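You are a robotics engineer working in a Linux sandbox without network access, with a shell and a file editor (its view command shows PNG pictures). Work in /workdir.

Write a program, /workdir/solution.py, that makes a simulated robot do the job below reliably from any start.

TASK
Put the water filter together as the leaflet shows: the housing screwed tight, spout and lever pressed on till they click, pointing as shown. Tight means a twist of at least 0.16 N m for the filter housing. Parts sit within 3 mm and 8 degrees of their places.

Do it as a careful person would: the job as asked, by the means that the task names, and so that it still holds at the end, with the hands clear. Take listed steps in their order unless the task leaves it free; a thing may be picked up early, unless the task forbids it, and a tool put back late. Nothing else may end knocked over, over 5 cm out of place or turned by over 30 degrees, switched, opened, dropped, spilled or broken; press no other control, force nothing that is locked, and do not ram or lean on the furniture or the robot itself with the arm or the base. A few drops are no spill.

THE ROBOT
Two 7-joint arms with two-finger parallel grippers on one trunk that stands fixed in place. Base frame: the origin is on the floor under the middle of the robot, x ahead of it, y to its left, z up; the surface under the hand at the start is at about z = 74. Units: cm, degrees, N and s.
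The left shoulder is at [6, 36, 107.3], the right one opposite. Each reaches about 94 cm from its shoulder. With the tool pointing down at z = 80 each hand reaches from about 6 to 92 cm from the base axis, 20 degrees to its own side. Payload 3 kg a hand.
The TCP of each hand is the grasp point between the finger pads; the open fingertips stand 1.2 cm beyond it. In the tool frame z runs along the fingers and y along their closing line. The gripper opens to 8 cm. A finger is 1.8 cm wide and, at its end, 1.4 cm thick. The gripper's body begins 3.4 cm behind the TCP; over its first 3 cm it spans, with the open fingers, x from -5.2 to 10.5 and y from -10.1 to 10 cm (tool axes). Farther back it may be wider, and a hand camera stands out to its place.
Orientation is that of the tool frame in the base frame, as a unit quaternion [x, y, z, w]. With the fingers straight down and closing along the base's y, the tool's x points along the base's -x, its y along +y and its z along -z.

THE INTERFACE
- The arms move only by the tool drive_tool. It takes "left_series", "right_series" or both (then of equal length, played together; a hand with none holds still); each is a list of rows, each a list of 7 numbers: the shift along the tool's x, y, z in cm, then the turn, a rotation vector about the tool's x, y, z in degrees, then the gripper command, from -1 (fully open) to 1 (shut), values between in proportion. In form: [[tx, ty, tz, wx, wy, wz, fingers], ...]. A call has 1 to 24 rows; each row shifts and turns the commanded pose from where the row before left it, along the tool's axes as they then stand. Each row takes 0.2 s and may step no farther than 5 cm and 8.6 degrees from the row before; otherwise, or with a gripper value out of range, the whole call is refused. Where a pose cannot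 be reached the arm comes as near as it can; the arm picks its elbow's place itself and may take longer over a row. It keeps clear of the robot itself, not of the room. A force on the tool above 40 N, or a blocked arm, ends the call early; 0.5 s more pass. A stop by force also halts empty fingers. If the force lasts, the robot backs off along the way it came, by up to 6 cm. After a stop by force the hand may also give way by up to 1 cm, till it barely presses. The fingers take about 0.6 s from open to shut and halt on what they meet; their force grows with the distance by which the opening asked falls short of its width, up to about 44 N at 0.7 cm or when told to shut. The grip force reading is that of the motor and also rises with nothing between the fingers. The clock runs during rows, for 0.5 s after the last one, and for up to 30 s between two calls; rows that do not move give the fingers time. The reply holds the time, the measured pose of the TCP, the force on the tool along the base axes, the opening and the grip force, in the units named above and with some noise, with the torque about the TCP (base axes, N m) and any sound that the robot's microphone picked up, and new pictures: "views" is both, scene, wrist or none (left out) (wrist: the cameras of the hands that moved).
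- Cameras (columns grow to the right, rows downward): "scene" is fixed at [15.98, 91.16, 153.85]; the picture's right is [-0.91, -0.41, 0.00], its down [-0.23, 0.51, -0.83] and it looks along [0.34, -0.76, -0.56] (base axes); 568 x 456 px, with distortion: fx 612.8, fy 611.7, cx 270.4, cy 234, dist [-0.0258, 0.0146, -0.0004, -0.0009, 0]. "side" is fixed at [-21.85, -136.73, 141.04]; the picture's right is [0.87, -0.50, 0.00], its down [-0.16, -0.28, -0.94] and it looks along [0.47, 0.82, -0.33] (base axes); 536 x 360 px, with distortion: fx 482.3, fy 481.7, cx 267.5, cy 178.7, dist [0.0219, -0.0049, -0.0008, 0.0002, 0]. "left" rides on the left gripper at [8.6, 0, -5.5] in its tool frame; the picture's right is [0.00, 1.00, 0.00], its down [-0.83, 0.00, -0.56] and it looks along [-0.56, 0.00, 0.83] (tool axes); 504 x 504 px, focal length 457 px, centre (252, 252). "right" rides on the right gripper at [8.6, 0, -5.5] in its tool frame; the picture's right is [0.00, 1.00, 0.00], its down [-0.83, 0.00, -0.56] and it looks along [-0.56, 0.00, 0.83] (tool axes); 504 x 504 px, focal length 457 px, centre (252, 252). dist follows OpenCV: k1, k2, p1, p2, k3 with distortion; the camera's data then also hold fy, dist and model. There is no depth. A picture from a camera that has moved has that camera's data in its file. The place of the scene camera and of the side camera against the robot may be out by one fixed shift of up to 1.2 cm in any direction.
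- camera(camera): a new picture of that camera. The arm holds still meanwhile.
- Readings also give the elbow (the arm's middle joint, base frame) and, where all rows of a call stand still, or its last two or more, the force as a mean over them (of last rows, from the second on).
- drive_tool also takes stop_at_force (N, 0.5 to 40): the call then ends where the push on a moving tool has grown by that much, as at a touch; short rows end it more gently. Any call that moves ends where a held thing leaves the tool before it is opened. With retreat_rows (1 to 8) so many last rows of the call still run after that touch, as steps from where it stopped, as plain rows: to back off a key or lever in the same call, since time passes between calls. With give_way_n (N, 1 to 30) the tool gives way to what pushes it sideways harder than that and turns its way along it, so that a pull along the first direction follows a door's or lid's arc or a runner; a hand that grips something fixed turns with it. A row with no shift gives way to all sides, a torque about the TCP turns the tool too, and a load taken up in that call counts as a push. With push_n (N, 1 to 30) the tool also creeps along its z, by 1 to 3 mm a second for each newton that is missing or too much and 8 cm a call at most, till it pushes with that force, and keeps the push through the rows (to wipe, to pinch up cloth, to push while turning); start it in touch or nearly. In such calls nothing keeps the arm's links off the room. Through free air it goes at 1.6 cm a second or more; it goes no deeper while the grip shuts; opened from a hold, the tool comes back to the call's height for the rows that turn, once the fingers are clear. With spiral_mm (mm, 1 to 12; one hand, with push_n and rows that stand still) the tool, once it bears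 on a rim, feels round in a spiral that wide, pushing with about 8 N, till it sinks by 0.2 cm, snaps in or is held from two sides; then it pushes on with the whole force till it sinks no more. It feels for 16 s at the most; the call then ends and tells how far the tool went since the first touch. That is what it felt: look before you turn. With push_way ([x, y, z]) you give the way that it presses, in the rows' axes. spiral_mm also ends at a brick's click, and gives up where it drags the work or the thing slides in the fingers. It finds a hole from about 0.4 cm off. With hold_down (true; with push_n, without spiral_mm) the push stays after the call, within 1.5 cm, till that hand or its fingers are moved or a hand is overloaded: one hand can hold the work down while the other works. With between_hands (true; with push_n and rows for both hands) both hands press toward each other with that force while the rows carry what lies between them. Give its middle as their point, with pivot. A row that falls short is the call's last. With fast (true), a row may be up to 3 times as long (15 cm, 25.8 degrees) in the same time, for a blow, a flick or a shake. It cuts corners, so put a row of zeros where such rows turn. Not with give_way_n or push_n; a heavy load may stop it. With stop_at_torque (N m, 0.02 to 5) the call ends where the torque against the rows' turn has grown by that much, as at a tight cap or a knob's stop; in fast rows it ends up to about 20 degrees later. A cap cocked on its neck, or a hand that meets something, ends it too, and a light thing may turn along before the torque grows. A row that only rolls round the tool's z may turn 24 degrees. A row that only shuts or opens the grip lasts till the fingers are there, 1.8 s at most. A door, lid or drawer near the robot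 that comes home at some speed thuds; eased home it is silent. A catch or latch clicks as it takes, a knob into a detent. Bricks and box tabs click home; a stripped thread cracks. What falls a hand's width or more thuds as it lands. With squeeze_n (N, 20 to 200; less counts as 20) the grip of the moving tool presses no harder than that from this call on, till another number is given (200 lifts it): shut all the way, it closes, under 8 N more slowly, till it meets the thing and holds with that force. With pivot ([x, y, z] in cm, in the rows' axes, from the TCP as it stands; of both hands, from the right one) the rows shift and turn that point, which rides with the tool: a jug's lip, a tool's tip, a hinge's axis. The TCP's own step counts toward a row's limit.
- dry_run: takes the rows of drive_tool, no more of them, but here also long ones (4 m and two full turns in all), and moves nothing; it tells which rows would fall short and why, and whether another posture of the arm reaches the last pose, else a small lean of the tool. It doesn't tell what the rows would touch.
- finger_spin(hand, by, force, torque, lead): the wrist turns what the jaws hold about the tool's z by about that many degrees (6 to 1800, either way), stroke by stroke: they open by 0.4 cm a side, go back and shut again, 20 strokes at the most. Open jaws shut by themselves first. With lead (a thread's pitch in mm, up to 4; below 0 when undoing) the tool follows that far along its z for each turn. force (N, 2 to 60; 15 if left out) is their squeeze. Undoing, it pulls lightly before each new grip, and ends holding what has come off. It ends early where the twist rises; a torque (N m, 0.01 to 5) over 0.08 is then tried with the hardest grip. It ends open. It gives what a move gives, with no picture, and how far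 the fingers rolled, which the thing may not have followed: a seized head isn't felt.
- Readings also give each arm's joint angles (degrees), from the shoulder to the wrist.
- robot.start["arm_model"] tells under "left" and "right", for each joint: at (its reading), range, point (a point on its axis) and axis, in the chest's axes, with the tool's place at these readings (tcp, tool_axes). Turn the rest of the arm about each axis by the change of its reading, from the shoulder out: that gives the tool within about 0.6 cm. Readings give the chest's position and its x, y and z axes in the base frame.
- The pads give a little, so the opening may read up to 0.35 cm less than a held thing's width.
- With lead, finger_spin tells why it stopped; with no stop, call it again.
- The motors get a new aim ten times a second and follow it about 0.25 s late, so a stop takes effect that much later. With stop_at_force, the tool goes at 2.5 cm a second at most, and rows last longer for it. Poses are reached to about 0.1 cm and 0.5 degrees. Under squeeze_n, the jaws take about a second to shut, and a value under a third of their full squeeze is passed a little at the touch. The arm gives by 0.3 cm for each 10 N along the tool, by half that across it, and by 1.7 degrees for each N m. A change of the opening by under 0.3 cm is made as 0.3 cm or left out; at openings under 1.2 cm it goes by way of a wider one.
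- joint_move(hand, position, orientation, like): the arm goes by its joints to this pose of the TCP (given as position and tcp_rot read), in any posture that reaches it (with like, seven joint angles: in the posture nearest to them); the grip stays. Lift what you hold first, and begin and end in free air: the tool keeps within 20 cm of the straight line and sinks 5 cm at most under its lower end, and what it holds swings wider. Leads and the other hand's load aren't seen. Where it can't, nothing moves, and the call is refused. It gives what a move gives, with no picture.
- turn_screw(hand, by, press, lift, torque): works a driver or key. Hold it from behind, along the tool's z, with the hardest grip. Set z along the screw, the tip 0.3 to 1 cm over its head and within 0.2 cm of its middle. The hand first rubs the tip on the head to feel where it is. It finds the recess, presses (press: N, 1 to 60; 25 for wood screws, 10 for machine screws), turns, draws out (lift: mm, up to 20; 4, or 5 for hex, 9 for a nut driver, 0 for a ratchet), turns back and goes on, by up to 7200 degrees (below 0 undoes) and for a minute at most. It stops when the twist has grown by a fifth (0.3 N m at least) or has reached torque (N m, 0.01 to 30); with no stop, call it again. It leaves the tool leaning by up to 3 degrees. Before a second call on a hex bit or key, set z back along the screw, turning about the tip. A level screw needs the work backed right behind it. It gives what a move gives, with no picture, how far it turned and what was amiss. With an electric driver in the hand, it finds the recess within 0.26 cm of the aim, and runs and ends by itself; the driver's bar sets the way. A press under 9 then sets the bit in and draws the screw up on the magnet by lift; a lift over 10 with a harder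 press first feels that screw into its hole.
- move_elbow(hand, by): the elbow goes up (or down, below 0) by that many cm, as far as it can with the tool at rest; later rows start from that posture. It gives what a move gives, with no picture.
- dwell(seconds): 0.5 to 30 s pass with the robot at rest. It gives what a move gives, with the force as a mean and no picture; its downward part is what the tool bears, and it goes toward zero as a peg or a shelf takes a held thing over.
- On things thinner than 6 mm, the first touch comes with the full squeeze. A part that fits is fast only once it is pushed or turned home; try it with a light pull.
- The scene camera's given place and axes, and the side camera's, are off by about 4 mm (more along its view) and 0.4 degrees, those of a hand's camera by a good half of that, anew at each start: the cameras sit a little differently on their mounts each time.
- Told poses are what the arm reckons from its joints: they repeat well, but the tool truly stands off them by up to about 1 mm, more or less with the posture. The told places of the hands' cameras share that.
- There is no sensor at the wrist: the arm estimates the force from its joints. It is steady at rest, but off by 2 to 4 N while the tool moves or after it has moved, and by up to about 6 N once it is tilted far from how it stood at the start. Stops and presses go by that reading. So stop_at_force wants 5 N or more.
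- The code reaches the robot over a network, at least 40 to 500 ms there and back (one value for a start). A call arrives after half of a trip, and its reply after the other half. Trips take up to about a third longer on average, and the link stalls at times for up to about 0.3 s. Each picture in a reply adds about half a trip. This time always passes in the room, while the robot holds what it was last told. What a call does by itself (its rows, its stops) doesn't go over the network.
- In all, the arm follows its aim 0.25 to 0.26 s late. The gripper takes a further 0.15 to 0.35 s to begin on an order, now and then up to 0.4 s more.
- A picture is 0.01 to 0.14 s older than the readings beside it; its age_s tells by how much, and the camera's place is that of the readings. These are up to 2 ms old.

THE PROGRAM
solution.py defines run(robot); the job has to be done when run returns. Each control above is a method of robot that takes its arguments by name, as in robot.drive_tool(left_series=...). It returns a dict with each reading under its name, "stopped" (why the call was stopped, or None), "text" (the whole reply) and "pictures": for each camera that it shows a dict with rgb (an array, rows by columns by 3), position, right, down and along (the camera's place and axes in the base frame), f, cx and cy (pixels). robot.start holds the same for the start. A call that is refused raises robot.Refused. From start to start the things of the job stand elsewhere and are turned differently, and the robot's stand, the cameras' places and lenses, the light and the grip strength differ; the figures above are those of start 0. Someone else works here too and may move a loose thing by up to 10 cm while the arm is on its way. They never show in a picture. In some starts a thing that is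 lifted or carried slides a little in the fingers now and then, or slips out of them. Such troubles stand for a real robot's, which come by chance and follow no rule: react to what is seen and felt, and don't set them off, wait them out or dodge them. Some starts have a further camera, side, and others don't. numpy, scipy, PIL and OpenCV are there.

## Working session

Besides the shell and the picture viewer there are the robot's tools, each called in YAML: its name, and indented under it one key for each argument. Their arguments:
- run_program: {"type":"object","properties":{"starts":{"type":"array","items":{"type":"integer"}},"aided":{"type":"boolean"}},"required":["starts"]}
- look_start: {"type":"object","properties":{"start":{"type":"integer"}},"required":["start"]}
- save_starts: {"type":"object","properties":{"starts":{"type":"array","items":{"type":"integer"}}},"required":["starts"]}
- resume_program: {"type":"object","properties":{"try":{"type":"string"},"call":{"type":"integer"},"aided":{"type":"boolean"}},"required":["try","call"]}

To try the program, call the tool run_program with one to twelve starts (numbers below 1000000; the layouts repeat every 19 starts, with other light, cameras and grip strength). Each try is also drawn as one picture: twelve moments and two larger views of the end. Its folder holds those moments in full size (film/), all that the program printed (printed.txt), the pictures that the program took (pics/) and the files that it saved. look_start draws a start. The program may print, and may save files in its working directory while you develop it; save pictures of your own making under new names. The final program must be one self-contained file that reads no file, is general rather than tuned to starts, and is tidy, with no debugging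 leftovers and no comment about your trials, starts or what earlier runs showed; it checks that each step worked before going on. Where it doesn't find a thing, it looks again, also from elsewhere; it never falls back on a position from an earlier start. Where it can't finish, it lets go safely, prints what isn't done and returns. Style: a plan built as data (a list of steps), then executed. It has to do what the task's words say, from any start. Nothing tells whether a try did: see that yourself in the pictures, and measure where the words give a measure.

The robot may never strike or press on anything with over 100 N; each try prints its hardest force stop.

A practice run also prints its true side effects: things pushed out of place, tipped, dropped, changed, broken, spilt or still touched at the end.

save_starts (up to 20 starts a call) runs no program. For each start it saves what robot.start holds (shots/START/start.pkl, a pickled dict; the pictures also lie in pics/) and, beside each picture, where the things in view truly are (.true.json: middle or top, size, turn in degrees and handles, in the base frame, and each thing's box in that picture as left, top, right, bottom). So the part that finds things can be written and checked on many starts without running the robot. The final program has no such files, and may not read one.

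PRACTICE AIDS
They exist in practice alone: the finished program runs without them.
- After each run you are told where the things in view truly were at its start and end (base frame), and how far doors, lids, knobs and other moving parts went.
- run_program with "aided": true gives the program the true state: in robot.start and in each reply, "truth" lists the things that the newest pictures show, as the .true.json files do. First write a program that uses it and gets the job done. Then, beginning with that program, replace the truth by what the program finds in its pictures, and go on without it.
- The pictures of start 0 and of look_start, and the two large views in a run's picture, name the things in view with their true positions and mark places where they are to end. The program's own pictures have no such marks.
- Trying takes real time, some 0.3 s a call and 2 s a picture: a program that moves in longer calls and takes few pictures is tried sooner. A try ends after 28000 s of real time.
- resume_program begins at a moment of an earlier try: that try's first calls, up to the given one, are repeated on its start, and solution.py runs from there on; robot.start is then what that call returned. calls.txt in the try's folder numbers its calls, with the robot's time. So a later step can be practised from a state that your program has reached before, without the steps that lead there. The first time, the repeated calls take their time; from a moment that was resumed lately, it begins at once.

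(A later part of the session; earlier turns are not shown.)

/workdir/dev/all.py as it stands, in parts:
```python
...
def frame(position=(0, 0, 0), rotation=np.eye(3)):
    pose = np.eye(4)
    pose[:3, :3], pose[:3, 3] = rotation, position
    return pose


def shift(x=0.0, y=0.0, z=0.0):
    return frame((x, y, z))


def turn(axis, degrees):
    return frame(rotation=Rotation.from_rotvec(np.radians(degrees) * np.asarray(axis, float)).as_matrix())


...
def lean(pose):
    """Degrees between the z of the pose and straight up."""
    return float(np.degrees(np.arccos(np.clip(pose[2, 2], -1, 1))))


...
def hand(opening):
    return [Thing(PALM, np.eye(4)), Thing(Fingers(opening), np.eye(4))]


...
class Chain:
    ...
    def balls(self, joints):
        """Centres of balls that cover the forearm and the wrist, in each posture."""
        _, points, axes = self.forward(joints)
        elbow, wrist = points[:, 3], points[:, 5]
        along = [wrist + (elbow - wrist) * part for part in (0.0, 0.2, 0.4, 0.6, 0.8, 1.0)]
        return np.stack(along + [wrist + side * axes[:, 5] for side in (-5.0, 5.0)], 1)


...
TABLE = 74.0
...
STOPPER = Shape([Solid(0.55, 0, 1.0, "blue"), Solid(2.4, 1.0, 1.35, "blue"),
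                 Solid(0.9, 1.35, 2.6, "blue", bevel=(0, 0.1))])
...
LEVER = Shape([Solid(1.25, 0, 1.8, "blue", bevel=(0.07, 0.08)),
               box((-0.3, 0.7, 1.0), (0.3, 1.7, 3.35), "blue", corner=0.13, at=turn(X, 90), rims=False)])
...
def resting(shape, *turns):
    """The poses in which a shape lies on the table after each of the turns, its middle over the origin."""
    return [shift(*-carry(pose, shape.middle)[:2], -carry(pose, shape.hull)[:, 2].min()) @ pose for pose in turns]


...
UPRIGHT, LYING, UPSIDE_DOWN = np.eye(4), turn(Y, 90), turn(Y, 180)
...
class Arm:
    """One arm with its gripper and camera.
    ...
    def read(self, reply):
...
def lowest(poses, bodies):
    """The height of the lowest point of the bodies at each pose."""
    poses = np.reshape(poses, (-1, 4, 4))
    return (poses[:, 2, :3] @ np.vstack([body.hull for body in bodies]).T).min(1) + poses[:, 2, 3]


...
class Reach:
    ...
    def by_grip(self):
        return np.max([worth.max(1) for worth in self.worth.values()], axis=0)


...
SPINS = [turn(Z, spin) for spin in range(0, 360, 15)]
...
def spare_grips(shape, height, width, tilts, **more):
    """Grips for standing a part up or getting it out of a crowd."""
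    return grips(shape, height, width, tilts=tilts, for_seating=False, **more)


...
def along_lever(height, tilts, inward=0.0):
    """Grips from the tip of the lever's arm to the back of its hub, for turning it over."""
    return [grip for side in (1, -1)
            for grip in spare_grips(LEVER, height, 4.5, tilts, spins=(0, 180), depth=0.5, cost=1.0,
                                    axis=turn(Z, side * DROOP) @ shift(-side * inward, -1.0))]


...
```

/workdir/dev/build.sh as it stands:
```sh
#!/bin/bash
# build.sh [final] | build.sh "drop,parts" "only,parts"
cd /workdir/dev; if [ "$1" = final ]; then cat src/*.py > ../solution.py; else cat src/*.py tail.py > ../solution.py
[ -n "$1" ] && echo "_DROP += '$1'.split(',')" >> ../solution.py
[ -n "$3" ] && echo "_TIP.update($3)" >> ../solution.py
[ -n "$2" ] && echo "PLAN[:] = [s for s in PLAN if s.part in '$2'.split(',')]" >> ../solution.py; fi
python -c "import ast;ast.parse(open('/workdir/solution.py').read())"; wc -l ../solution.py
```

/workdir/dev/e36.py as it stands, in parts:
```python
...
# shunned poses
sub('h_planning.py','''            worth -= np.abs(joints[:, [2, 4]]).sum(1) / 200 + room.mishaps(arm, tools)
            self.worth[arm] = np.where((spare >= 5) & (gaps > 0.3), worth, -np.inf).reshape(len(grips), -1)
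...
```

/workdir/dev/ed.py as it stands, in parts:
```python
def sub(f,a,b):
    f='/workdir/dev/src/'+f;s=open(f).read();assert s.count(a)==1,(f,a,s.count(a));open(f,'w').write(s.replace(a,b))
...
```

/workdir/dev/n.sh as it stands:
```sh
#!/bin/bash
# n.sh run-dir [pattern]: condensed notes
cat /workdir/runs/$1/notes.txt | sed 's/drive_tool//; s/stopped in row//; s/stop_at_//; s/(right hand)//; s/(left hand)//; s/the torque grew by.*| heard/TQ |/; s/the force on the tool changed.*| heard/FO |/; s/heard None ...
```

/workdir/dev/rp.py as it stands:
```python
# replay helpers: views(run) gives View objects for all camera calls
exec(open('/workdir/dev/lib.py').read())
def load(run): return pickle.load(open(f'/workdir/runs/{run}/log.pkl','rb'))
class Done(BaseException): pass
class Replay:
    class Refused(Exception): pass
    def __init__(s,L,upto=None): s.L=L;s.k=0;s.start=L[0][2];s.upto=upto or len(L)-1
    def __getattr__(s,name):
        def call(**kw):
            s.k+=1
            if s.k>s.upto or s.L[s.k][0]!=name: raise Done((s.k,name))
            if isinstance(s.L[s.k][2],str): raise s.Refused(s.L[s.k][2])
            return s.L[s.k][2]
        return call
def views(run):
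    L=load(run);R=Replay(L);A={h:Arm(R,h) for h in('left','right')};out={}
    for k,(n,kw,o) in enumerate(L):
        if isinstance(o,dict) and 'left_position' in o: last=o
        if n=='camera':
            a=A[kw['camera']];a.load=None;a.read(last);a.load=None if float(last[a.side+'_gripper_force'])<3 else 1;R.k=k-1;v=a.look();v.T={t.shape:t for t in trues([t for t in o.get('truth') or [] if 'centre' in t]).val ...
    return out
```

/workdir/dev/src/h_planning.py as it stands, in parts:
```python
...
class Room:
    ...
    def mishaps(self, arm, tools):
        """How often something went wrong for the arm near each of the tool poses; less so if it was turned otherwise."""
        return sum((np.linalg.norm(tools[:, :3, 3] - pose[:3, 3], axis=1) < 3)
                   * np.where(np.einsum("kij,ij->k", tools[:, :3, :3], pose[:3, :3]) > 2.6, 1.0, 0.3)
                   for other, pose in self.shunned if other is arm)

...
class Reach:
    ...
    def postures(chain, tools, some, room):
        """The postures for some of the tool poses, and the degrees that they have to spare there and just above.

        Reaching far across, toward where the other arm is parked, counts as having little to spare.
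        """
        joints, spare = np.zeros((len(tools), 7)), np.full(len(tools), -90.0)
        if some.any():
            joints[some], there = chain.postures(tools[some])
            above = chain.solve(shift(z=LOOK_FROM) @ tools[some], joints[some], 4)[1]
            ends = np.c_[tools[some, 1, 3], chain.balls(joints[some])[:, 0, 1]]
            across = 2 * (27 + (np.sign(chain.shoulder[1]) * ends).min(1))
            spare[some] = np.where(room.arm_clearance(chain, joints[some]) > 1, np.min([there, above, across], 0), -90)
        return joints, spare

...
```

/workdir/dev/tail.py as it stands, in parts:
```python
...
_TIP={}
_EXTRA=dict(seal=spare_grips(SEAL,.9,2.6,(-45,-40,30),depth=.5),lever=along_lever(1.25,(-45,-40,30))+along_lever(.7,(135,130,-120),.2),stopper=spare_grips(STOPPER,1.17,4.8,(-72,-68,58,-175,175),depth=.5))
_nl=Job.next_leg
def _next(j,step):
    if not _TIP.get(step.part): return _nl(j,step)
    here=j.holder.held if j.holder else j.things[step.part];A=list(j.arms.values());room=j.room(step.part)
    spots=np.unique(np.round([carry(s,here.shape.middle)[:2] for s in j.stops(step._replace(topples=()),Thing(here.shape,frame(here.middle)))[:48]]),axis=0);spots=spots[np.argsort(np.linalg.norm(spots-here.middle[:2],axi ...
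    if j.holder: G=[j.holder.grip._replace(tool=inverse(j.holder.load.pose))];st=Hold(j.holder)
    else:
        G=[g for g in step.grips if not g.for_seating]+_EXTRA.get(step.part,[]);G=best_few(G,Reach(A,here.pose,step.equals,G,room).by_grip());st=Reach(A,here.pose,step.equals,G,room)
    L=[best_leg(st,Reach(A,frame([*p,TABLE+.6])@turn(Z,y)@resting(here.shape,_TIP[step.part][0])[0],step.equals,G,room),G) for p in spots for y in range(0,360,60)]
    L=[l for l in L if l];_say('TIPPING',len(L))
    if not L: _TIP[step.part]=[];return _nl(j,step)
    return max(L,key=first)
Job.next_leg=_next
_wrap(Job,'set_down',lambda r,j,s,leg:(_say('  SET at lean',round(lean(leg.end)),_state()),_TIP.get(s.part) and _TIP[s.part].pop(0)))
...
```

```bash
cd /workdir/dev && cat > q2.py <<'E'
exec(open('/workdir/dev/rp.py').read())
for d in sorted(glob.glob('/workdir/runs/0[23][0-9]_*/log.pkl')):
    r=d.split('/')[-2]
    if r<'026': continue
    L=load(r);A={h:Arm(Replay(L),h) for h in('left','right')};w=[]
    for k,(n,kw,o) in enumerate(L):
        if isinstance(o,dict) and 'left_position' in o:
            for h,s in(('left',1),('right',-1)):
                b=A[h].chain.balls(np.array([o[h+'_joint angles']]))[0,0];w.append((min(s*b[1],s*o[h+'_position'][1]),k,h,b.round(),np.round(o[h+'_position'])))
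    m=min(w,key=first)
    if m[0]<-19: print(r,int(r.split('start')[1])%19,*m)
E
python q2.py; ./n.sh 027_start71 'TAKE|SET_D' 100 | tail -6
```

```text
026_start63 6 -25.0 174 left [ 51. -19. 105.] [ 57. -25.  84.]
027_start62 5 -27.24 78 right [ 31.  19. 100.] [34. 27. 80.]
027_start67 10 -22.97 118 left [ 49. -16. 119.] [ 55. -23.  98.]
027_start70 13 -20.85 20 right [ 35.  13. 101.] [38. 21. 80.]
027_start72 15 -25.46 83 left [ 44. -18. 119.] [ 48. -25.  98.]
027_start74 17 -26.96 162 left [ 37. -20. 119.] [ 41. -27.  98.]
027_start75 18 -23.41 189 left [ 37. -17. 119.] [ 41. -23.  98.]
027_start77 1 -25.86 20 right [ 34.  18. 101.] [37. 26. 80.]
032_start62 5 -27.27 65 right [ 31.  19. 100.] [34. 27. 80.]
032_start68 11 -22.29 64 right [ 33.  14. 100.] [37. 22. 80.]
032_start69 12 -24.51 189 left [ 36. -17. 110.] [ 40. -25.  89.]
032_start71 14 -30.41 177 left [ 30. -23. 105.] [ 33. -30.  84.]
032_start76 0 -23.18 243 left [ 45. -17. 105.] [ 50. -23.  84.]
033_start81 5 -27.3 83 right [ 31.  19. 107.] [34. 27. 87.]
034_start84 8 -23.463007711200163 82 left [ 38. -23. 120.] [ 42. -19.  99.]
034_start87 11 -31.87 56 left [ 41. -24. 118.] [ 49. -32.  98.]
035_start88 12 -24.57 310 left [ 36. -18. 119.] [ 40. -25.  98.]
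035_start89 13 -20.84 19 right [ 35.  13. 101.] [38. 21. 80.]
035_start90 14 -30.59 172 left [ 30. -23. 119.] [ 33. -31.  98.]
035_start91 15 -25.47 83 left [ 44. -18. 104.] [ 48. -25.  84.]
036_start93 17 -27.15 181 left [ 37. -20. 112.] [ 40. -27.  91.]
036_start94 18 -23.41 172 left [ 37. -16. 105.] [ 40. -23.  84.]
036_start95 0 -23.15 204 left [ 45. -17. 110.] [ 50. -23.  89.]
036_start96 1 -25.85 18 right [ 34.  18. 103.] [38. 26. 82.]
036_start97 2 -22.92 177 left [ 44. -16. 105.] [ 49. -23.  84.]
037_start100 5 -27.13 98 right [ 31.  19. 105.] [34. 27. 84.]
037_start101 6 -24.93 228 left [ 51. -19. 116.] [ 57. -25.  95.]
037_start103 8 -29.14 405 right [36. 21. 98.] [39. 29. 77.]
038_start104 9 -30.96 103 left [ 28. -25. 100.] [ 34. -31.  79.]
038_start105 10 -34.18 44 left [ 43. -18.  98.] [ 43. -34.  83.]
 46   83.5 TAKE cartridge right tilt 0 worth 6.0
 67  119.1 TAKE sleeve right tilt 0 worth 5.2
 88  155.0 TAKE stopper right tilt 0 worth 5.1
108  185.1 TAKE housing right tilt 55 worth 3.8
118  203.2 SET_DOWN
126  228.8 TAKE housing right tilt 0 worth 6.0
```

```bash
cd /workdir/dev && python - <<'E'
exec(open('ed.py').read())
sub('h_planning.py','''            ends = np.c_[tools[some, 1, 3], chain.balls(joints[some])[:, 0, 1]]
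            across = 2 * (27 + (np.sign(chain.shoulder[1]) * ends).min(1))
''','''            outward = np.sign(chain.shoulder[1]) * np.c_[tools[some, 1, 3], chain.balls(joints[some])[:, 0, 1]]
            across = 3 * (outward + (35, 27.5)).min(1)
''')
sub('h_planning.py','''near each of the tool poses; less so if it was turned otherwise."""''','''near each of the tool poses. Other turns count less."""''')
E
awk 'length>120' src/*.py; export OMP_NUM_THREADS=1 OPENBLAS_NUM_THREADS=1; (timeout 500 python -u p1.py 5 9 > o1.txt 2>&1 &) ; timeout 500 python -u p1.py 12 15 > o2.txt 2>&1; sleep 15; cat o1.txt o2.txt | sed -E 's/ [0-9]+r z[0-9]+\/[0-9]+ s[0-9.]+,[0-9]+ [0-9.]+s//g' | cut -c1-260 | grep '^[0-9]'; ./build.sh "" seal,cartridge,stopper,lever "lever=[turn(X,17)@turn(Y,72),turn(Y,160)],stopper=[turn(Y,27),turn(Y,103),turn(Y,180)]"
```

```text
5 seal l4.9 t-0 | cart l6.0 t-0 | slee r4.8 t-0 | stop r5.0 t-0 | hous> l4.3 t-45 | hous r6.1 t-0 | spou l5.4 t-0 | leve r3.9 t20 12.5
6 seal r4.8 t-0 | cart l6.0 t-0 | slee l5.0 t-0 | stop l5.0 t-0 | hous> r4.2 t-65 | hous r6.0 t-0 | spou l4.3 t-0 | leve r4.1 t20 11.0
7 seal r4.8 t-0 | cart l4.8 t-0 | slee l5.1 t-0 | stop l5.0 t-0 | hous> r4.1 t-45 | hous r6.0 t-0 | spou r5.0 t-0 | leve r2.5 t30 14.2
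8 seal l4.9 t-0 | cart l6.0 t-0 | slee r5.1 t-0 | stop l4.9 t-0 | hous> r2.5 t-90 | hous r6.0 t-0 | spou l4.7 t-0 | leve> r5.2 t-0 | leve r4.3 t20 16.2
12 seal r4.9 t-0 | cart l6.1 t-0 | slee l5.1 t-0 | stop r4.4 t-0 | hous> r3.8 t-45 | hous r6.1 t-0 | spou l4.7 t-0 | leve r3.3 t30 22.2
13 seal r4.8 t-0 | cart l6.0 t-0 | slee l5.1 t-0 | stop r5.0 t-0 | hous> r3.9 t-45 | hous r6.1 t-0 | spou r2.2 t-0 | leve l3.9 t20 16.2
14 seal r4.9 t-0 | cart r6.0 t-0 | slee r5.1 t-0 | stop r5.0 t-0 | hous> r4.0 t-45 | hous r6.0 t-0 | spou l4.8 t-0 | leve> r5.8 t-0 | leve l3.4 t20 16.2
1995 ../solution.py
```

run_program:
  starts: [106,107]
  aided: true

```text
start 106: the program ran to its end; ended at 262 s after 135 calls; force stops 0; side effects: none; picture: runs/039_start106/film.png
truly, at the start (base frame, cm): water filter base middle [51.3, -9.8, 76.9], turned 6.0 degrees; rubber seal middle [29.2, 10.9, 74.6], turned -84.0 degrees; carbon cartridge middle [55.7, 22.8, 77.6], turned 20.0 degrees; pleated sleeve middle [36.6, 22.2, 78.2], turned 56.0 degrees; cartridge stopper middle [39.2, 8.5, 75.3], turned 97.0 degrees; filter housing middle [51.1, 10.2, 77.6], turned -89.0 degrees; filter spout middle [50.5, -33.9, 81.1], turned -54.0 degrees; filter lever middle [31.6, -21.2, 74.9], turned -155.0 degrees; leaflet middle [76.2, 2.5, 87.3], turned -87.0 degrees; spout stand middle [47.7, -30.1, 75.3], turned -54.0 degrees; sesame brittle packet middle [43.5, 36.8, 75.3], turned -2.0 degrees; upper tier middle [52.5, -45.0, 75.6], turned -180.0 degrees; divider middle [36.5, -47.9, 77.0], turned -180.0 degrees; divider middle [36.5, -52.1, 77.0], turned -180.0 degrees; divider rack middle [36.5, -50.0, 75.1], turned -90.0 degrees; inner lid middle [52.5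, -54.5, 74.9], turned -180.0 degrees
truly, at the end (base frame, cm): water filter base middle [51.3, -9.8, 76.9], turned 6.0 degrees; rubber seal middle [48.1, -11.0, 77.2], turned -98.0 degrees; carbon cartridge middle [48.1, -11.0, 81.4], turned 12.0 degrees; pleated sleeve middle [36.6, 22.2, 78.2], turned 56.0 degrees; cartridge stopper middle [48.1, -11.0, 85.5], turned 74.0 degrees; filter housing middle [51.1, 10.2, 77.6], turned -89.0 degrees; filter spout middle [50.5, -33.9, 81.1], turned -54.0 degrees; filter lever middle [56.2, -13.8, 78.0], turned 5.0 degrees; divider middle [36.5, -52.1, 77.0], turned -180.0 degrees; divider middle [36.5, -47.9, 77.0], turned -180.0 degrees; divider rack middle [36.5, -50.0, 75.1], turned -90.0 degrees; teal mailer right outer wall middle [38.5, 52.8, 74.1], turned to -0.0 degrees (shut 90.0, open 0.0); teal mailer right wall top middle [38.5, 49.8, 74.1], turned to 0.0 degrees (shut 90.0, open 0.0); teal mailer right inner wall middle [38.5, 46.8, 74.1], turned to 0.0 degrees (shut 90.0, open 0.0); teal mailer right front ear middle [30.6, 53.4, 74.1], turned to -0.0 degrees (shut 90.0, open 0.0); teal mailer right back ear middle [46.4, 53.4, 74.1], turned to 0.0 degrees (shut 90.0, open 0.0)
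truly, parts that move: teal mailer right inner wall turns from 90 (shut) to 0 (open) degrees: 0 at the start, 0 to 0 on the way, 0 at the end; teal mailer right outer wall turns from 90 (shut) to 0 (open) degrees: -0 at the start, -0 to -0 on the way, -0 at the end; teal mailer right wall top turns from 90 (shut) to 0 (open) degrees: 0 at the start, 0 to 0 on the way, 0 at the end; teal mailer right front ear turns from 90 (shut) to 0 (open) degrees: -0 at the start, -0 to -0 on the way, -0 at the end; teal mailer right back ear turns from 90 (shut) to 0 (open) degrees: 0 at the start, 0 to 0 on the way, 0 at the end; teal mailer front wall turns from 90 (shut) to 0 (open) degrees: 0 at the start, 0 to 0 on the way, 0 at the end; teal mailer right lid wing turns from 90 (shut) to 0 (open) degrees: 0 at the start, 0 to 0 on the way, 0 at the end

start 107: the program ran to its end; ended at 219 s after 140 calls; force stops 0; side effects: none; picture: runs/039_start107/film.png
truly, at the start (base frame, cm): water filter base middle [57.4, 2.3, 76.9], turned 2.0 degrees; rubber seal middle [46.8, 13.1, 74.6], turned 84.0 degrees; carbon cartridge middle [43.6, -3.3, 77.6], turned -126.0 degrees; pleated sleeve middle [53.7, 25.6, 78.2], turned -68.0 degrees; cartridge stopper middle [39.5, 3.9, 75.4], turned 90.0 degrees; filter housing middle [61.4, -16.0, 77.6], turned -112.0 degrees; filter spout middle [39.0, -26.4, 81.1], turned -121.0 degrees; filter lever middle [42.1, 6.0, 74.9], turned -125.0 degrees; upper tier middle [57.5, -40.0, 75.6], turned -180.0 degrees; divider middle [41.5, -42.9, 77.0], turned -180.0 degrees; spout stand middle [41.4, -22.4, 75.3], turned -121.0 degrees; inner lid middle [57.5, -49.5, 74.9], turned -180.0 degrees; divider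 middle [41.5, -47.1, 77.0], turned -180.0 degrees; divider rack middle [41.5, -45.0, 75.1], turned -90.0 degrees; leaflet middle [82.0, -6.8, 87.3], turned -84.0 degrees; rice tier middle [54.5, -65.0, 76.1], turned -90.0 degrees
truly, at the end (base frame, cm): water filter base middle [57.3, 2.3, 76.9], turned 2.0 degrees; rubber seal middle [54.1, 1.3, 77.2], turned 77.0 degrees; carbon cartridge middle [54.0, 1.3, 81.4], turned -125.0 degrees; pleated sleeve middle [53.7, 25.6, 78.2], turned -68.0 degrees; cartridge stopper middle [54.0, 1.3, 85.5], turned 79.0 degrees; filter housing middle [61.4, -16.0, 77.6], turned -112.0 degrees; filter spout middle [39.0, -26.4, 81.1], turned -121.0 degrees; filter lever middle [62.0, -2.1, 78.0], turned 2.0 degrees; divider middle [41.5, -47.1, 77.0], turned -180.0 degrees; divider middle [41.5, -42.9, 77.0], turned -180.0 degrees; divider rack middle [41.5, -45.0, 75.1], turned -90.0 degrees; teal mailer right inner wall middle [43.5, 51.8, 74.1], turned to 0.0 degrees (shut 90.0, open 0.0); teal mailer right front ear middle [35.6, 58.4, 74.1], turned to -0.0 degrees (shut 90.0, open 0.0); teal mailer right outer wall middle [43.5, 57.7, 74.1], turned to -0.0 degrees (shut 90.0, open 0.0); sesame brittle packet middle [48.5, 41.8, 75.3], turned -2.0 degrees; omelette cup middle [42.5, -69.5, 76.1], turned -99.0 degrees
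truly, parts that move: teal mailer right inner wall turns from 90 (shut) to 0 (open) degrees: 0 at the start, 0 to 0 on the way, 0 at the end; teal mailer right front ear turns from 90 (shut) to 0 (open) degrees: -0 at the start, -0 to -0 on the way, -0 at the end; teal mailer right outer wall turns from 90 (shut) to 0 (open) degrees: -0 at the start, -0 to -0 on the way, -0 at the end; teal mailer right back ear turns from 90 (shut) to 0 (open) degrees: 0 at the start, 0 to 0 on the way, 0 at the end; teal mailer front wall turns from 90 (shut) to 0 (open) degrees: 0 at the start, 0 to 0 on the way, 0 at the end; teal mailer back wall turns from 90 (shut) to 0 (open) degrees: -0 at the start, -0 to -0 on the way, -0 at the end
```

```bash
cd /workdir/dev && P="TROUBLE|SLID|MOVED|REFUSED|FORCED|Error|TIPPING|SET at|TAKE"; ./n.sh 039_start106 "$P" 130 | awk '$1>=17'; ./n.sh 039_start107 "$P" 130 | awk '$1>=17'; cat > q3.py <<'E'
exec(open('/workdir/dev/lib.py').read())
EX=dict(lever=along_lever(1.25,(-45,-40,30))+along_lever(.7,(135,130,-120),.2),stopper=spare_grips(STOPPER,1.17,4.8,(-72,-68,58,-175,175),depth=.5))
def show(shape,G,a,b,eq):
    for g in G:
        for e in eq:
            o=[]
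            for t,up in((a,0),(b,.6)):
                tool=shift(z=up)@resting(shape,t)[0]@e@g.tool;o+=[180-lean(tool),lowest(tool,hand(8)[:1])[0],lowest(tool,hand(g.opening)[1:])[0]]
            if max(o[0],o[3])<50: print(round(np.degrees(np.arctan2(g.tool[2,0],-g.tool[2,2]))),np.round(o,2))
show(LEVER,EX['lever'],UPRIGHT,turn(X,17)@turn(Y,72),[UPRIGHT]);print()
show(LEVER,EX['lever'],turn(X,17)@turn(Y,90),turn(Y,160),[UPRIGHT]);print()
show(STOPPER,EX['stopper'],turn(Y,27),turn(Y,103),SPINS[::12]);print()
show(STOPPER,EX['stopper'],turn(Y,141),turn(Y,180),SPINS[::12])
E
python q3.py
```

```text
 31   58.8   SLID seal [ 0.03 -0.01 -0.25] tilt 7 z 79.4 w 2.5
 35   67.4 TAKE cartridge left tilt 0 worth 6.0
 56  105.2 TIPPING 48
 56  105.2 TAKE stopper left tilt 15 worth 4.6
 66  129.6 TIPPING 45
 71  143.8   MOVED cartridge stopper [-0.2  0.3 -0.3] to [34.7, 5.3, 75.3] tilt 3 dyaw 3.0 hand 2
 72  145.6   SET at lean 27 base [51.3, -9.8] 6.0 stopper [-14.9  17.7   1.3] y76 t0
 77  150.9 TIPPING 0
 77  150.9 TAKE stopper left tilt 0 worth 5.0
 81  158.5 TAKE stopper right tilt 0 worth 5.1
102  195.5 TIPPING 0
102  195.5 TAKE lever left tilt 0 worth 4.4
 31   47.7   SLID seal [-0.04 -0.04 -0.37] tilt 7 z 80.3 w 2.38
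 41   62.3 TAKE cartridge left tilt 0 worth 6.1
 57   85.3   MOVED rubber seal [ 0.   0.  -2.2] to [54.1, 1.3, 77.2] tilt 0 dyaw 0.0 hand 5
 60   88.0 TIPPING 48
 60   88.0 TAKE stopper left tilt 30 worth 4.5
 70  107.6 TIPPING 47
 75  119.8   MOVED cartridge stopper [ 0.4  0.  -0.5] to [39.4, -3.1, 75.3] tilt 2 dyaw 0.0 hand 2
 76  121.4   SET at lean 27 base [57.4, 2.3] 2.0 stopper [-18.2  -3.9   1.3] y75 t0
 82  130.5 TIPPING 0
 82  130.5 TAKE stopper left tilt 0 worth 4.4
 87  141.4 TAKE stopper left tilt 0 worth 5.1
107  166.7 TIPPING 0
107  166.7 TAKE lever right tilt 0 worth 4.5
-45 [45.   -1.94  0.12 40.22 -1.68 -1.76]
-40 [40.   -1.01  0.14 43.07 -1.94 -1.8 ]
30 [30.    2.76  0.19 49.6  -2.51 -1.85]
-45 [45.   -1.94  0.12 27.82  3.87  1.02]
-40 [40.   -1.01  0.14 32.82  3.26  0.99]
30 [30.    2.76  0.19 42.82 -0.68  0.94]

-120 [44.11 -2.86 -2.57 41.14  1.99  0.43]
-120 [30.    0.71  0.01 41.14  2.06  0.5 ]
135 [45.    0.71 -0.07 26.4   2.36  0.59]
130 [40.    1.34 -0.05 31.29  1.41  0.55]

-72 [45.   -1.89  0.16 31.    4.36  1.92]
-68 [41.   -1.15  0.17 35.    3.87  1.89]
58 [31.    2.68  0.23 45.   -0.21  1.85]

-175 [34.    0.53  0.57  5.    5.74  1.25]
-175 [44.    1.42  0.52  5.    5.74  1.25]
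175 [44.   -1.35  0.52  5.    5.74  1.25]
175 [34.    2.67  0.57  5.    5.74  1.25]
```

```bash
cd /workdir/dev && python - <<'E'
s=open('tail.py').read()
s=s.replace("lever=along_lever(1.25,(-45,-40,30))","lever=along_lever(1.25,(45,40,-30))").replace("(-72,-68,58,-175,175)","(45,42,72,68,-58,-175,175)").replace("2.6,(-45,-40,30),depth","2.6,(45,40,-30),depth")
s=s.replace("frame([*p,TABLE+.6])","frame([*p,TABLE+.6+_TIP[step.part][0][2,3]])")
open('tail.py','w').write(s)
E
./build.sh "" cartridge,stopper,lever "lever=[turn(X,17)@turn(Y,72),turn(Y,160)],stopper=[shift(z=4.5)@turn(Y,105),turn(Y,180)]"
```

```text
1995 ../solution.py
```

run_program:
  starts: [108,109]
  aided: true

```text
start 108: the program ran to its end; ended at 365 s after 186 calls; force stops 0; side effects: none; picture: runs/040_start108/film.png
truly, at the start (base frame, cm): water filter base middle [55.9, 1.2, 76.9], turned 85.0 degrees; rubber seal middle [38.4, 20.8, 74.6], turned 89.0 degrees; carbon cartridge middle [47.4, 28.8, 77.6], turned -58.0 degrees; pleated sleeve middle [61.3, 22.0, 78.2], turned -64.0 degrees; cartridge stopper middle [50.1, 14.8, 75.3], turned -65.0 degrees; filter housing middle [64.1, -19.8, 77.6], turned -93.0 degrees; filter spout middle [35.2, -9.2, 81.1], turned -112.0 degrees; filter lever middle [45.3, 14.9, 74.9], turned 43.0 degrees; sesame brittle packet middle [48.5, 46.8, 75.3], turned -2.0 degrees; upper tier middle [57.5, -35.0, 75.6], turned -180.0 degrees; leaflet middle [82.4, 2.7, 87.3], turned -91.0 degrees; inner lid middle [57.5, -44.5, 74.9], turned -180.0 degrees; divider middle [41.5, -37.9, 77.0], turned -180.0 degrees; teal mailer right inner wall middle [43.5, 56.8, 74.1], turned to 0.0 degrees (shut 90.0, open 0.0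); divider middle [41.5, -42.1, 77.0], turned -180.0 degrees; teal mailer right wall top middle [43.5, 59.8, 74.1], turned to 0.0 degrees (shut 90.0, open 0.0)
truly, at the end (base frame, cm): water filter base middle [55.8, 1.2, 76.9], turned 87.0 degrees; rubber seal middle [38.4, 20.8, 74.6], turned 89.0 degrees; carbon cartridge middle [56.5, -2.2, 80.2], turned -62.0 degrees; pleated sleeve middle [61.3, 22.0, 78.2], turned -64.0 degrees; cartridge stopper middle [56.5, -2.2, 84.3], turned 88.0 degrees; filter housing middle [64.1, -19.8, 77.6], turned -93.0 degrees; filter spout middle [35.2, -9.2, 81.1], turned -112.0 degrees; filter lever middle [60.6, 5.3, 78.0], turned 85.0 degrees; divider middle [41.5, -42.1, 77.0], turned -180.0 degrees; divider middle [41.5, -37.9, 77.0], turned -180.0 degrees; omelette cup middle [42.5, -64.5, 76.1], turned -99.0 degrees; divider rack middle [41.5, -40.0, 75.1], turned -90.0 degrees; rice tier middle [54.5, -60.0, 76.1], turned -90.0 degrees; bean cup middle [42.0, -74.0, 76.1], turned -84.0 degrees; inner lid middle [57.5, -44.5, 74.9], turned -180.0 degrees; upper tier middle [57.5, -35.0, 75.6], turned -180.0 degrees
truly, parts that move: teal mailer right inner wall turns from 90 (shut) to 0 (open) degrees: 0 at the start, 0 to 0 on the way, 0 at the end; teal mailer right wall top turns from 90 (shut) to 0 (open) degrees: 0 at the start, 0 to 0 on the way, 0 at the end; teal mailer right front ear turns from 90 (shut) to 0 (open) degrees: -0 at the start, -0 to -0 on the way, -0 at the end; teal mailer right outer wall turns from 90 (shut) to 0 (open) degrees: -0 at the start, -0 to -0 on the way, -0 at the end; teal mailer right back ear turns from 90 (shut) to 0 (open) degrees: 0 at the start, 0 to 0 on the way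, 0 at the end; teal mailer front wall turns from 90 (shut) to 0 (open) degrees: 0 at the start, 0 to 0 on the way, 0 at the end

start 109: the program ran to its end; ended at 296 s after 147 calls; force stops 0; side effects: none; picture: runs/040_start109/film.png
truly, at the start (base frame, cm): water filter base middle [52.4, -8.3, 76.9], turned -97.0 degrees; rubber seal middle [36.7, -4.8, 74.6], turned -56.0 degrees; carbon cartridge middle [28.9, 13.9, 77.6], turned 35.0 degrees; pleated sleeve middle [41.7, 6.9, 78.2], turned -107.0 degrees; cartridge stopper middle [33.6, 3.6, 75.3], turned -24.0 degrees; filter housing middle [48.0, -30.0, 77.6], turned -88.0 degrees; filter spout middle [32.3, -32.6, 81.1], turned -105.0 degrees; filter lever middle [59.3, 4.9, 74.9], turned -46.0 degrees; upper tier middle [52.5, -50.0, 75.6], turned -180.0 degrees; sesame brittle packet middle [43.5, 31.8, 75.3], turned -2.0 degrees; leaflet middle [75.5, -5.3, 87.3], turned -83.0 degrees; spout stand middle [33.5, -28.1, 75.3], turned -105.0 degrees; divider middle [36.5, -52.9, 77.0], turned -180.0 degrees; inner lid middle [52.5, -59.5, 74.9], turned -180.0 degrees; divider middle [36.5, -57.1, 77.0], turned -180.0 degrees; divider rack middle [36.5, -55.0, 75.1], turned -90.0 degrees
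truly, at the end (base frame, cm): water filter base middle [52.4, -8.3, 76.9], turned -97.0 degrees; rubber seal middle [36.7, -4.8, 74.6], turned -56.0 degrees; carbon cartridge middle [51.9, -4.9, 80.2], turned 27.0 degrees; pleated sleeve middle [41.7, 6.9, 78.2], turned -107.0 degrees; cartridge stopper middle [51.9, -4.9, 84.3], turned -21.0 degrees; filter housing middle [48.0, -30.0, 77.6], turned -88.0 degrees; filter spout middle [32.3, -32.6, 81.1], turned -105.0 degrees; filter lever middle [59.3, 4.9, 74.9], turned -46.0 degrees; leaflet middle [75.5, -5.3, 87.3], turned -83.0 degrees; teal mailer right outer wall middle [38.5, 47.8, 74.1], turned to -0.0 degrees (shut 90.0, open 0.0); teal mailer middle [38.5, 59.0, 74.1], turned -90.0 degrees; teal mailer right wall top middle [38.5, 44.8, 74.1], turned to 0.0 degrees (shut 90.0, open 0.0); teal mailer right front ear middle [30.6, 48.4, 74.1], turned to -0.0 degrees (shut 90.0, open 0.0); teal mailer right back ear middle [46.4, 48.4, 74.1], turned to 0.0 degrees (shut 90.0, open 0.0); spout stand middle [33.5, -28.1, 75.3], turned -105.0 degrees; teal mailer right inner wall middle [38.5, 41.8, 74.1], turned to 0.0 degrees (shut 90.0, open 0.0)
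truly, parts that move: teal mailer right inner wall turns from 90 (shut) to 0 (open) degrees: 0 at the start, 0 to 0 on the way, 0 at the end; teal mailer right lid wing turns from 90 (shut) to 0 (open) degrees: 0 at the start, 0 to 0 on the way, 0 at the end; teal mailer right outer wall turns from 90 (shut) to 0 (open) degrees: -0 at the start, -0 to -0 on the way, -0 at the end; teal mailer right wall top turns from 90 (shut) to 0 (open) degrees: 0 at the start, 0 to 0 on the way, 0 at the end; teal mailer right front ear turns from 90 (shut) to 0 (open) degrees: -0 at the start, -0 to -0 on the way, -0 at the end; teal mailer right back ear turns from 90 (shut) to 0 (open) degrees: 0 at the start, 0 to 0 on the way, 0 at the end; teal mailer front wall turns from 90 (shut) to 0 (open) degrees: 0 at the start, 0 to 0 on the way, 0 at the end; teal mailer back wall turns from 90 (shut) to 0 (open) degrees: -0 at the start, -0 to -0 on the way, -0 at the end
~~~~~~~~~~~~~~~~~^^^^^^^^^^^^^^^^
ValueError: cannot reshape array of size 0 into shape (0,newaxis)
```

```bash
cd /workdir/dev && P="TROUBLE|SLID|MOVED|REFUSED|FORCED|Error|TIPPING|SET at|TAKE|note (stopper|lever)|SEAT"; ./n.sh 040_start108 "$P" 150 | awk '$1>=30'; echo; ./n.sh 040_start109 "$P" 150 | awk '$1>=30'
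```

```text
 36   60.7 TIPPING 32
 36   60.7 TAKE stopper right tilt 30 worth 2.9
 42   80.8   note stopper [50.04 14.76 75.29] h30.2 l0.1 ERR [-0.06 -0.04 -0.01] Y -65.0 tilt 0 sup 0.58 score 1.45
 47   87.4 TIPPING 11
 52  104.8   note stopper [39.08  9.   81.43] h-46.0 l105.0 ERR [-0.02  0.   -1.97] Y 87.0 tilt 105 sup 0.23 score 0.59
 53  106.2   MOVED cartridge stopper [ 0.4  0.2 -5.5] to [39.5, 9.1, 75.6] tilt 12 dyaw 3.0 hand 6
 54  107.9   MOVED cartridge stopper [-0.3  0.  -0.3] to [39.2, 9.1, 75.3] tilt 0 dyaw 0.0 hand 13
 54  107.9   SET at lean 105 base [55.9, 1.2] 85.0 stopper [ 6.4 18.2  1.3] y5 t0
 60  117.1   note lever [45.19 14.86 74.89] h43.9 l0.0 ERR [-0.11 -0.04 -0.01] Y 43.0 tilt 0 sup 0.79 score 1.54
 60  117.1   note stopper [39.1   9.11 75.29] h0.2 l0.0 ERR [-0.1   0.01 -0.01] Y 90.0 tilt 0 sup 0.52 score 1.42
 60  117.1 TIPPING 0
 60  117.1 TAKE stopper right tilt 0 worth 5.2
 65  127.8   note stopper [39.18  9.12 75.29] h60.9 l0.0 ERR [-0.02  0.02 -0.01] Y 90.0 tilt 0 sup 0.21 score 0.93
 70  135.2 SEAT
 77  145.6   note stopper [56.6  -2.16 85.4 ] h85.7 l0.0 ERR [-0.   -0.06 -1.7 ] Y 85.0 tilt 1 sup 0.21 score 0.94
 80  148.5   note stopper [56.6  -2.15 85.33] h85.6 l0.0 ERR [-0.    0.05  1.03] Y 87.0 tilt 0 sup 0.22 score 0.90
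 80  148.5 TIPPING 28
 80  148.5 TAKE lever right tilt 30 worth 2.5
 85  158.5   note lever [45.4  14.96 74.87] h44.9 l0.0 ERR [ 0.1   0.06 -0.03] Y 43.0 tilt 0 sup 0.54 score 1.35
 86  159.9   MOVED filter lever [0.  2.2 0. ] to [45.3, 17.1, 74.9] tilt 0 dyaw 5.0 hand 6
 87  162.7   MOVED filter lever [0.1 3.4 0. ] to [45.4, 20.5, 74.9] tilt 0 dyaw 14.0 hand 6
 88  164.2 TROUBLE in take the fingers closed to 0.0 cm, not on the lever
 96  176.6   note lever [45.31 20.43 74.9 ] h61.9 l0.0 ERR [-0.09 -0.07 -0.  ] Y 62.0 tilt 0 sup 0.47 score 1.07
 96  176.6 TIPPING 24
 96  176.6 TAKE lever right tilt 30 worth 2.3
101  194.0   note lever [45.47 20.54 74.87] h63.0 l0.1 ERR [ 0.07  0.04 -0.03] Y 62.0 tilt 0 sup 0.22 score 1.02
106  201.8 TIPPING 17
110  214.7   note lever [47.7  13.35 75.73] h162.0 l72.8 ERR [-0.1  -0.05 -2.27] Y 161.0 tilt 72 sup 0.37 score 1.12
111  216.0   MOVED filter lever [-0.4  0.6 -0.7] to [47.3, 14.0, 74.9] tilt 90 dyaw 45.0 hand 1
112  217.6   SET at lean 73 base [55.9, 1.2] 85.0 lever [12.  10.6  0.9] y120 t90
118  226.7   note lever [47.07 14.11 75.72] h153.9 l72.8 ERR [-0.23  0.11  0.82] Y -155.0 tilt 90 sup 0.58 score 1.21
118  226.7 TIPPING 0
118  226.7 TAKE lever right tilt 47 worth 2.9
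123  241.9   note lever [47.36 13.99 74.96] h-153.6 l90.0 ERR [ 0.06 -0.01  0.06] Y -155.0 tilt 90 sup 0.54 score 1.16
123  241.9 TAKE lever right tilt 47 worth 1.8
128  253.3   note lever [47.37 14.   74.95] h-154.2 l89.9 ERR [0.07 0.   0.05] Y -155.0 tilt 90 sup 0.27 score 0.86
137  278.9   note lever [47.67 20.54 75.25] h60.0 l20.0 ERR [-0.03 -0.06 -2.05] Y 60.0 tilt 20 sup 0.24 score 0.13
138  280.1   MOVED filter lever [-0.4 -0.6 -0.3] to [47.3, 20.0, 74.9] tilt 0 dyaw 2.0 hand 1
139  281.9   SET at lean 20 base [55.9, 1.2] 85.0 lever [18.  11.1  0.9] y-23 t0
145  291.3   note lever [47.06 19.76 75.25] h61.9 l20.0 ERR [-0.24 -0.24  0.35] Y 62.0 tilt 0 sup 0.63 score 1.30
145  291.3 TAKE lever right tilt 15 worth 5.6
150  303.2   note lever [47.34 19.92 74.89] h61.7 l0.0 ERR [ 0.04 -0.08 -0.01] Y 62.0 tilt 0 sup 0.22 score 0.82
150  303.2 TAKE lever left tilt 0 worth 5.3
156  315.9   note lever [47.28 20.01 74.88] h61.6 l0.1 ERR [-0.02  0.01 -0.02] Y 62.0 tilt 0 sup 0.22 score 0.85
161  323.0 SEAT
171  343.0   note lever [60.73  5.31 78.35] h85.3 l0.0 ERR [ 0.03  0.01 -1.45] Y 85.0 tilt 1 sup 0.23 score 0.68
174  346.3   note lever [60.56  5.37 78.02] h84.8 l0.0 ERR [-0.04  0.07 -0.08] Y 85.0 tilt 0 sup 0.51 score 1.25
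179  355.2   note lever [60.54  5.35 78.05] h86.1 l0.0 ERR [-0.06  0.05 -0.05] Y 85.0 tilt 0 sup 0.51 score 1.25
182  358.1   note lever [60.6  5.4 77.9] h85.1 l0.1 ERR [-0.   0.1 -0.1] Y 85.0 tilt 0 sup 0.52 score 1.27

 36   58.8 TIPPING 29
 36   58.8 TAKE stopper right tilt 45 worth 2.6
 41   71.4   note stopper [33.59  3.56 75.29] h134.6 l0.0 ERR [-0.01 -0.04 -0.01] Y -24.0 tilt 0 sup 0.59 score 1.52
 46   78.1 TIPPING 16
 50   89.7   note stopper [ 58.96 -26.93  81.43] h-60.0 l105.0 ERR [-0.14 -0.03 -2.07] Y 62.0 tilt 104 sup 0.21 score 0.51
 51   91.0   MOVED cartridge stopper [ 0.6 -1.1 -5.7] to [59.6, -27.9, 75.5] tilt 178 dyaw 38.0 hand 6
 52   92.6   SET at lean 105 base [52.4, -8.3] -97.0 stopper [18.7 10.5  1.3] y-164 t180
 57   99.4   note stopper [ 59.58 -27.98  75.3 ] h-179.5 l180.0 ERR [-0.12  0.02 -0.  ] Y 99.0 tilt 180 sup 0.57 score 1.45
 57   99.4 TIPPING 48
 57   99.4 TAKE stopper right tilt 175 worth 3.2
 59  114.6   MOVED cartridge stopper [-0.1  3.1  0. ] to [59.6, -24.9, 75.3] tilt 180 dyaw 0.0 hand 8
 60  115.3   MOVED cartridge stopper [0.  6.4 0. ] to [59.6, -18.5, 75.3] tilt 180 dyaw 1.0 hand 12
 61  115.3 TROUBLE in take the stopper is not where it was
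 68  124.3   note stopper [ 59.49 -18.54  75.3 ] h180.0 l180.0 ERR [-0.11 -0.04 -0.  ] Y 100.0 tilt 180 sup 0.54 score 1.40
 68  124.3 TIPPING 48
 68  124.3 TAKE stopper right tilt 175 worth 3.2
 72  138.3   note stopper [ 59.53 -18.52  75.3 ] h164.7 l180.0 ERR [-0.07 -0.02 -0.  ] Y 100.0 tilt 180 sup 0.21 score 0.98
 77  145.5 TIPPING 48
 81  156.0   note stopper [ 59.04 -22.93  75.9 ] h165.0 l180.0 ERR [-0.06 -0.03 -2.  ] Y 101.0 tilt 179 sup 0.08 score 0.28
 83  158.7   SET at lean 180 base [52.4, -8.3] -97.0 stopper [13.8  9.3  1.3] y-162 t180
 88  163.7   note stopper [ 58.81 -23.07  75.89] h164.6 l180.0 ERR [-0.29 -0.07  0.59] Y 101.0 tilt 180 sup 0.69 score 1.56
 88  163.7   note lever [59.21  4.84 74.9 ] h-46.8 l0.0 ERR [-0.09 -0.06 -0.  ] Y -46.0 tilt 0 sup 0.78 score 1.53
 88  163.7 TAKE stopper right tilt 150 worth 1.5
 92  185.8   note stopper [ 58.99 -22.99  75.31] h-45.0 l180.0 ERR [-0.11  0.01  0.01] Y 101.0 tilt 180 sup 0.16 score 0.82
101  210.2   note stopper [ 62.98 -35.    75.73] h0.0 l135.0 ERR [-0.32  0.   -2.37] Y 139.0 tilt 140 sup 0.18 score 0.34
103  212.9   SET at lean 135 base [52.4, -8.3] -97.0 stopper [25.2 15.   1.5] y-124 t141
108  221.2   note stopper [ 63.21 -35.    75.73] h0.9 l135.0 ERR [-0.09 -0.    0.23] Y 139.0 tilt 141 sup 0.70 score 1.61
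108  221.2 TAKE stopper right tilt 95 worth 0.6
112  233.1   note stopper [ 63.21 -34.99  75.54] h159.5 l141.0 ERR [-0.09  0.01  0.04] Y 139.0 tilt 141 sup 0.31 score 1.18
121  255.7   note stopper [ 66.93 -38.88  76.26] h-30.3 l62.0 ERR [-0.07  0.02 -2.14] Y -5.0 tilt 62 sup 0.09 score 0.15
122  256.9   MOVED cartridge stopper [-0.2  0.4 -0.9] to [66.9, -38.6, 75.4] tilt 25 dyaw -19.0 hand 1
123  258.4   SET at lean 62 base [52.4, -8.3] -97.0 stopper [28.4 19.   1.4] y73 t25
128  264.9   note stopper [ 66.81 -38.64  75.41] h-57.5 l27.0 ERR [-0.09  0.06  0.01] Y -24.0 tilt 25 sup 0.53 score 1.24
128  264.9 TAKE stopper right tilt 0 worth 4.7
132  274.4   note stopper [ 66.95 -38.68  75.4 ] h156.5 l26.9 ERR [0.05 0.02 0.  ] Y -24.0 tilt 25 sup 0.31 score 1.14
137  281.2 SEAT
144  292.9   note stopper [51.76 -4.89 85.4 ] h-96.9 l0.0 ERR [ 0.06  0.01 -1.6 ] Y -21.0 tilt 1 sup 0.19 score 0.85
147  295.6   note stopper [51.9  -4.91 85.09] h-97.3 l0.0 ERR [ 0.   -0.01  0.79] Y -21.0 tilt 0 sup 0.16 score 0.89
ValueError: cannot reshape array of size 0 into shape (0,newaxis)
```

```bash
cd /workdir/dev && python - <<'E'
s=open('tail.py').read()
s=s.replace("    if not L: _TIP[step.part]=[];return _nl(j,step)","    if not L:\n        if j.holder: _TIP[step.part]=[]\n        return _nl(j,step)")
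s=s.replace(".by_grip());st=Reach",".by_grip()) or G[:1];st=Reach")
open('tail.py','w').write(s)
E
./build.sh "" lever "lever=[turn(X,17)@turn(Y,72),turn(Y,160)]"
```

```text
1997 ../solution.py
```

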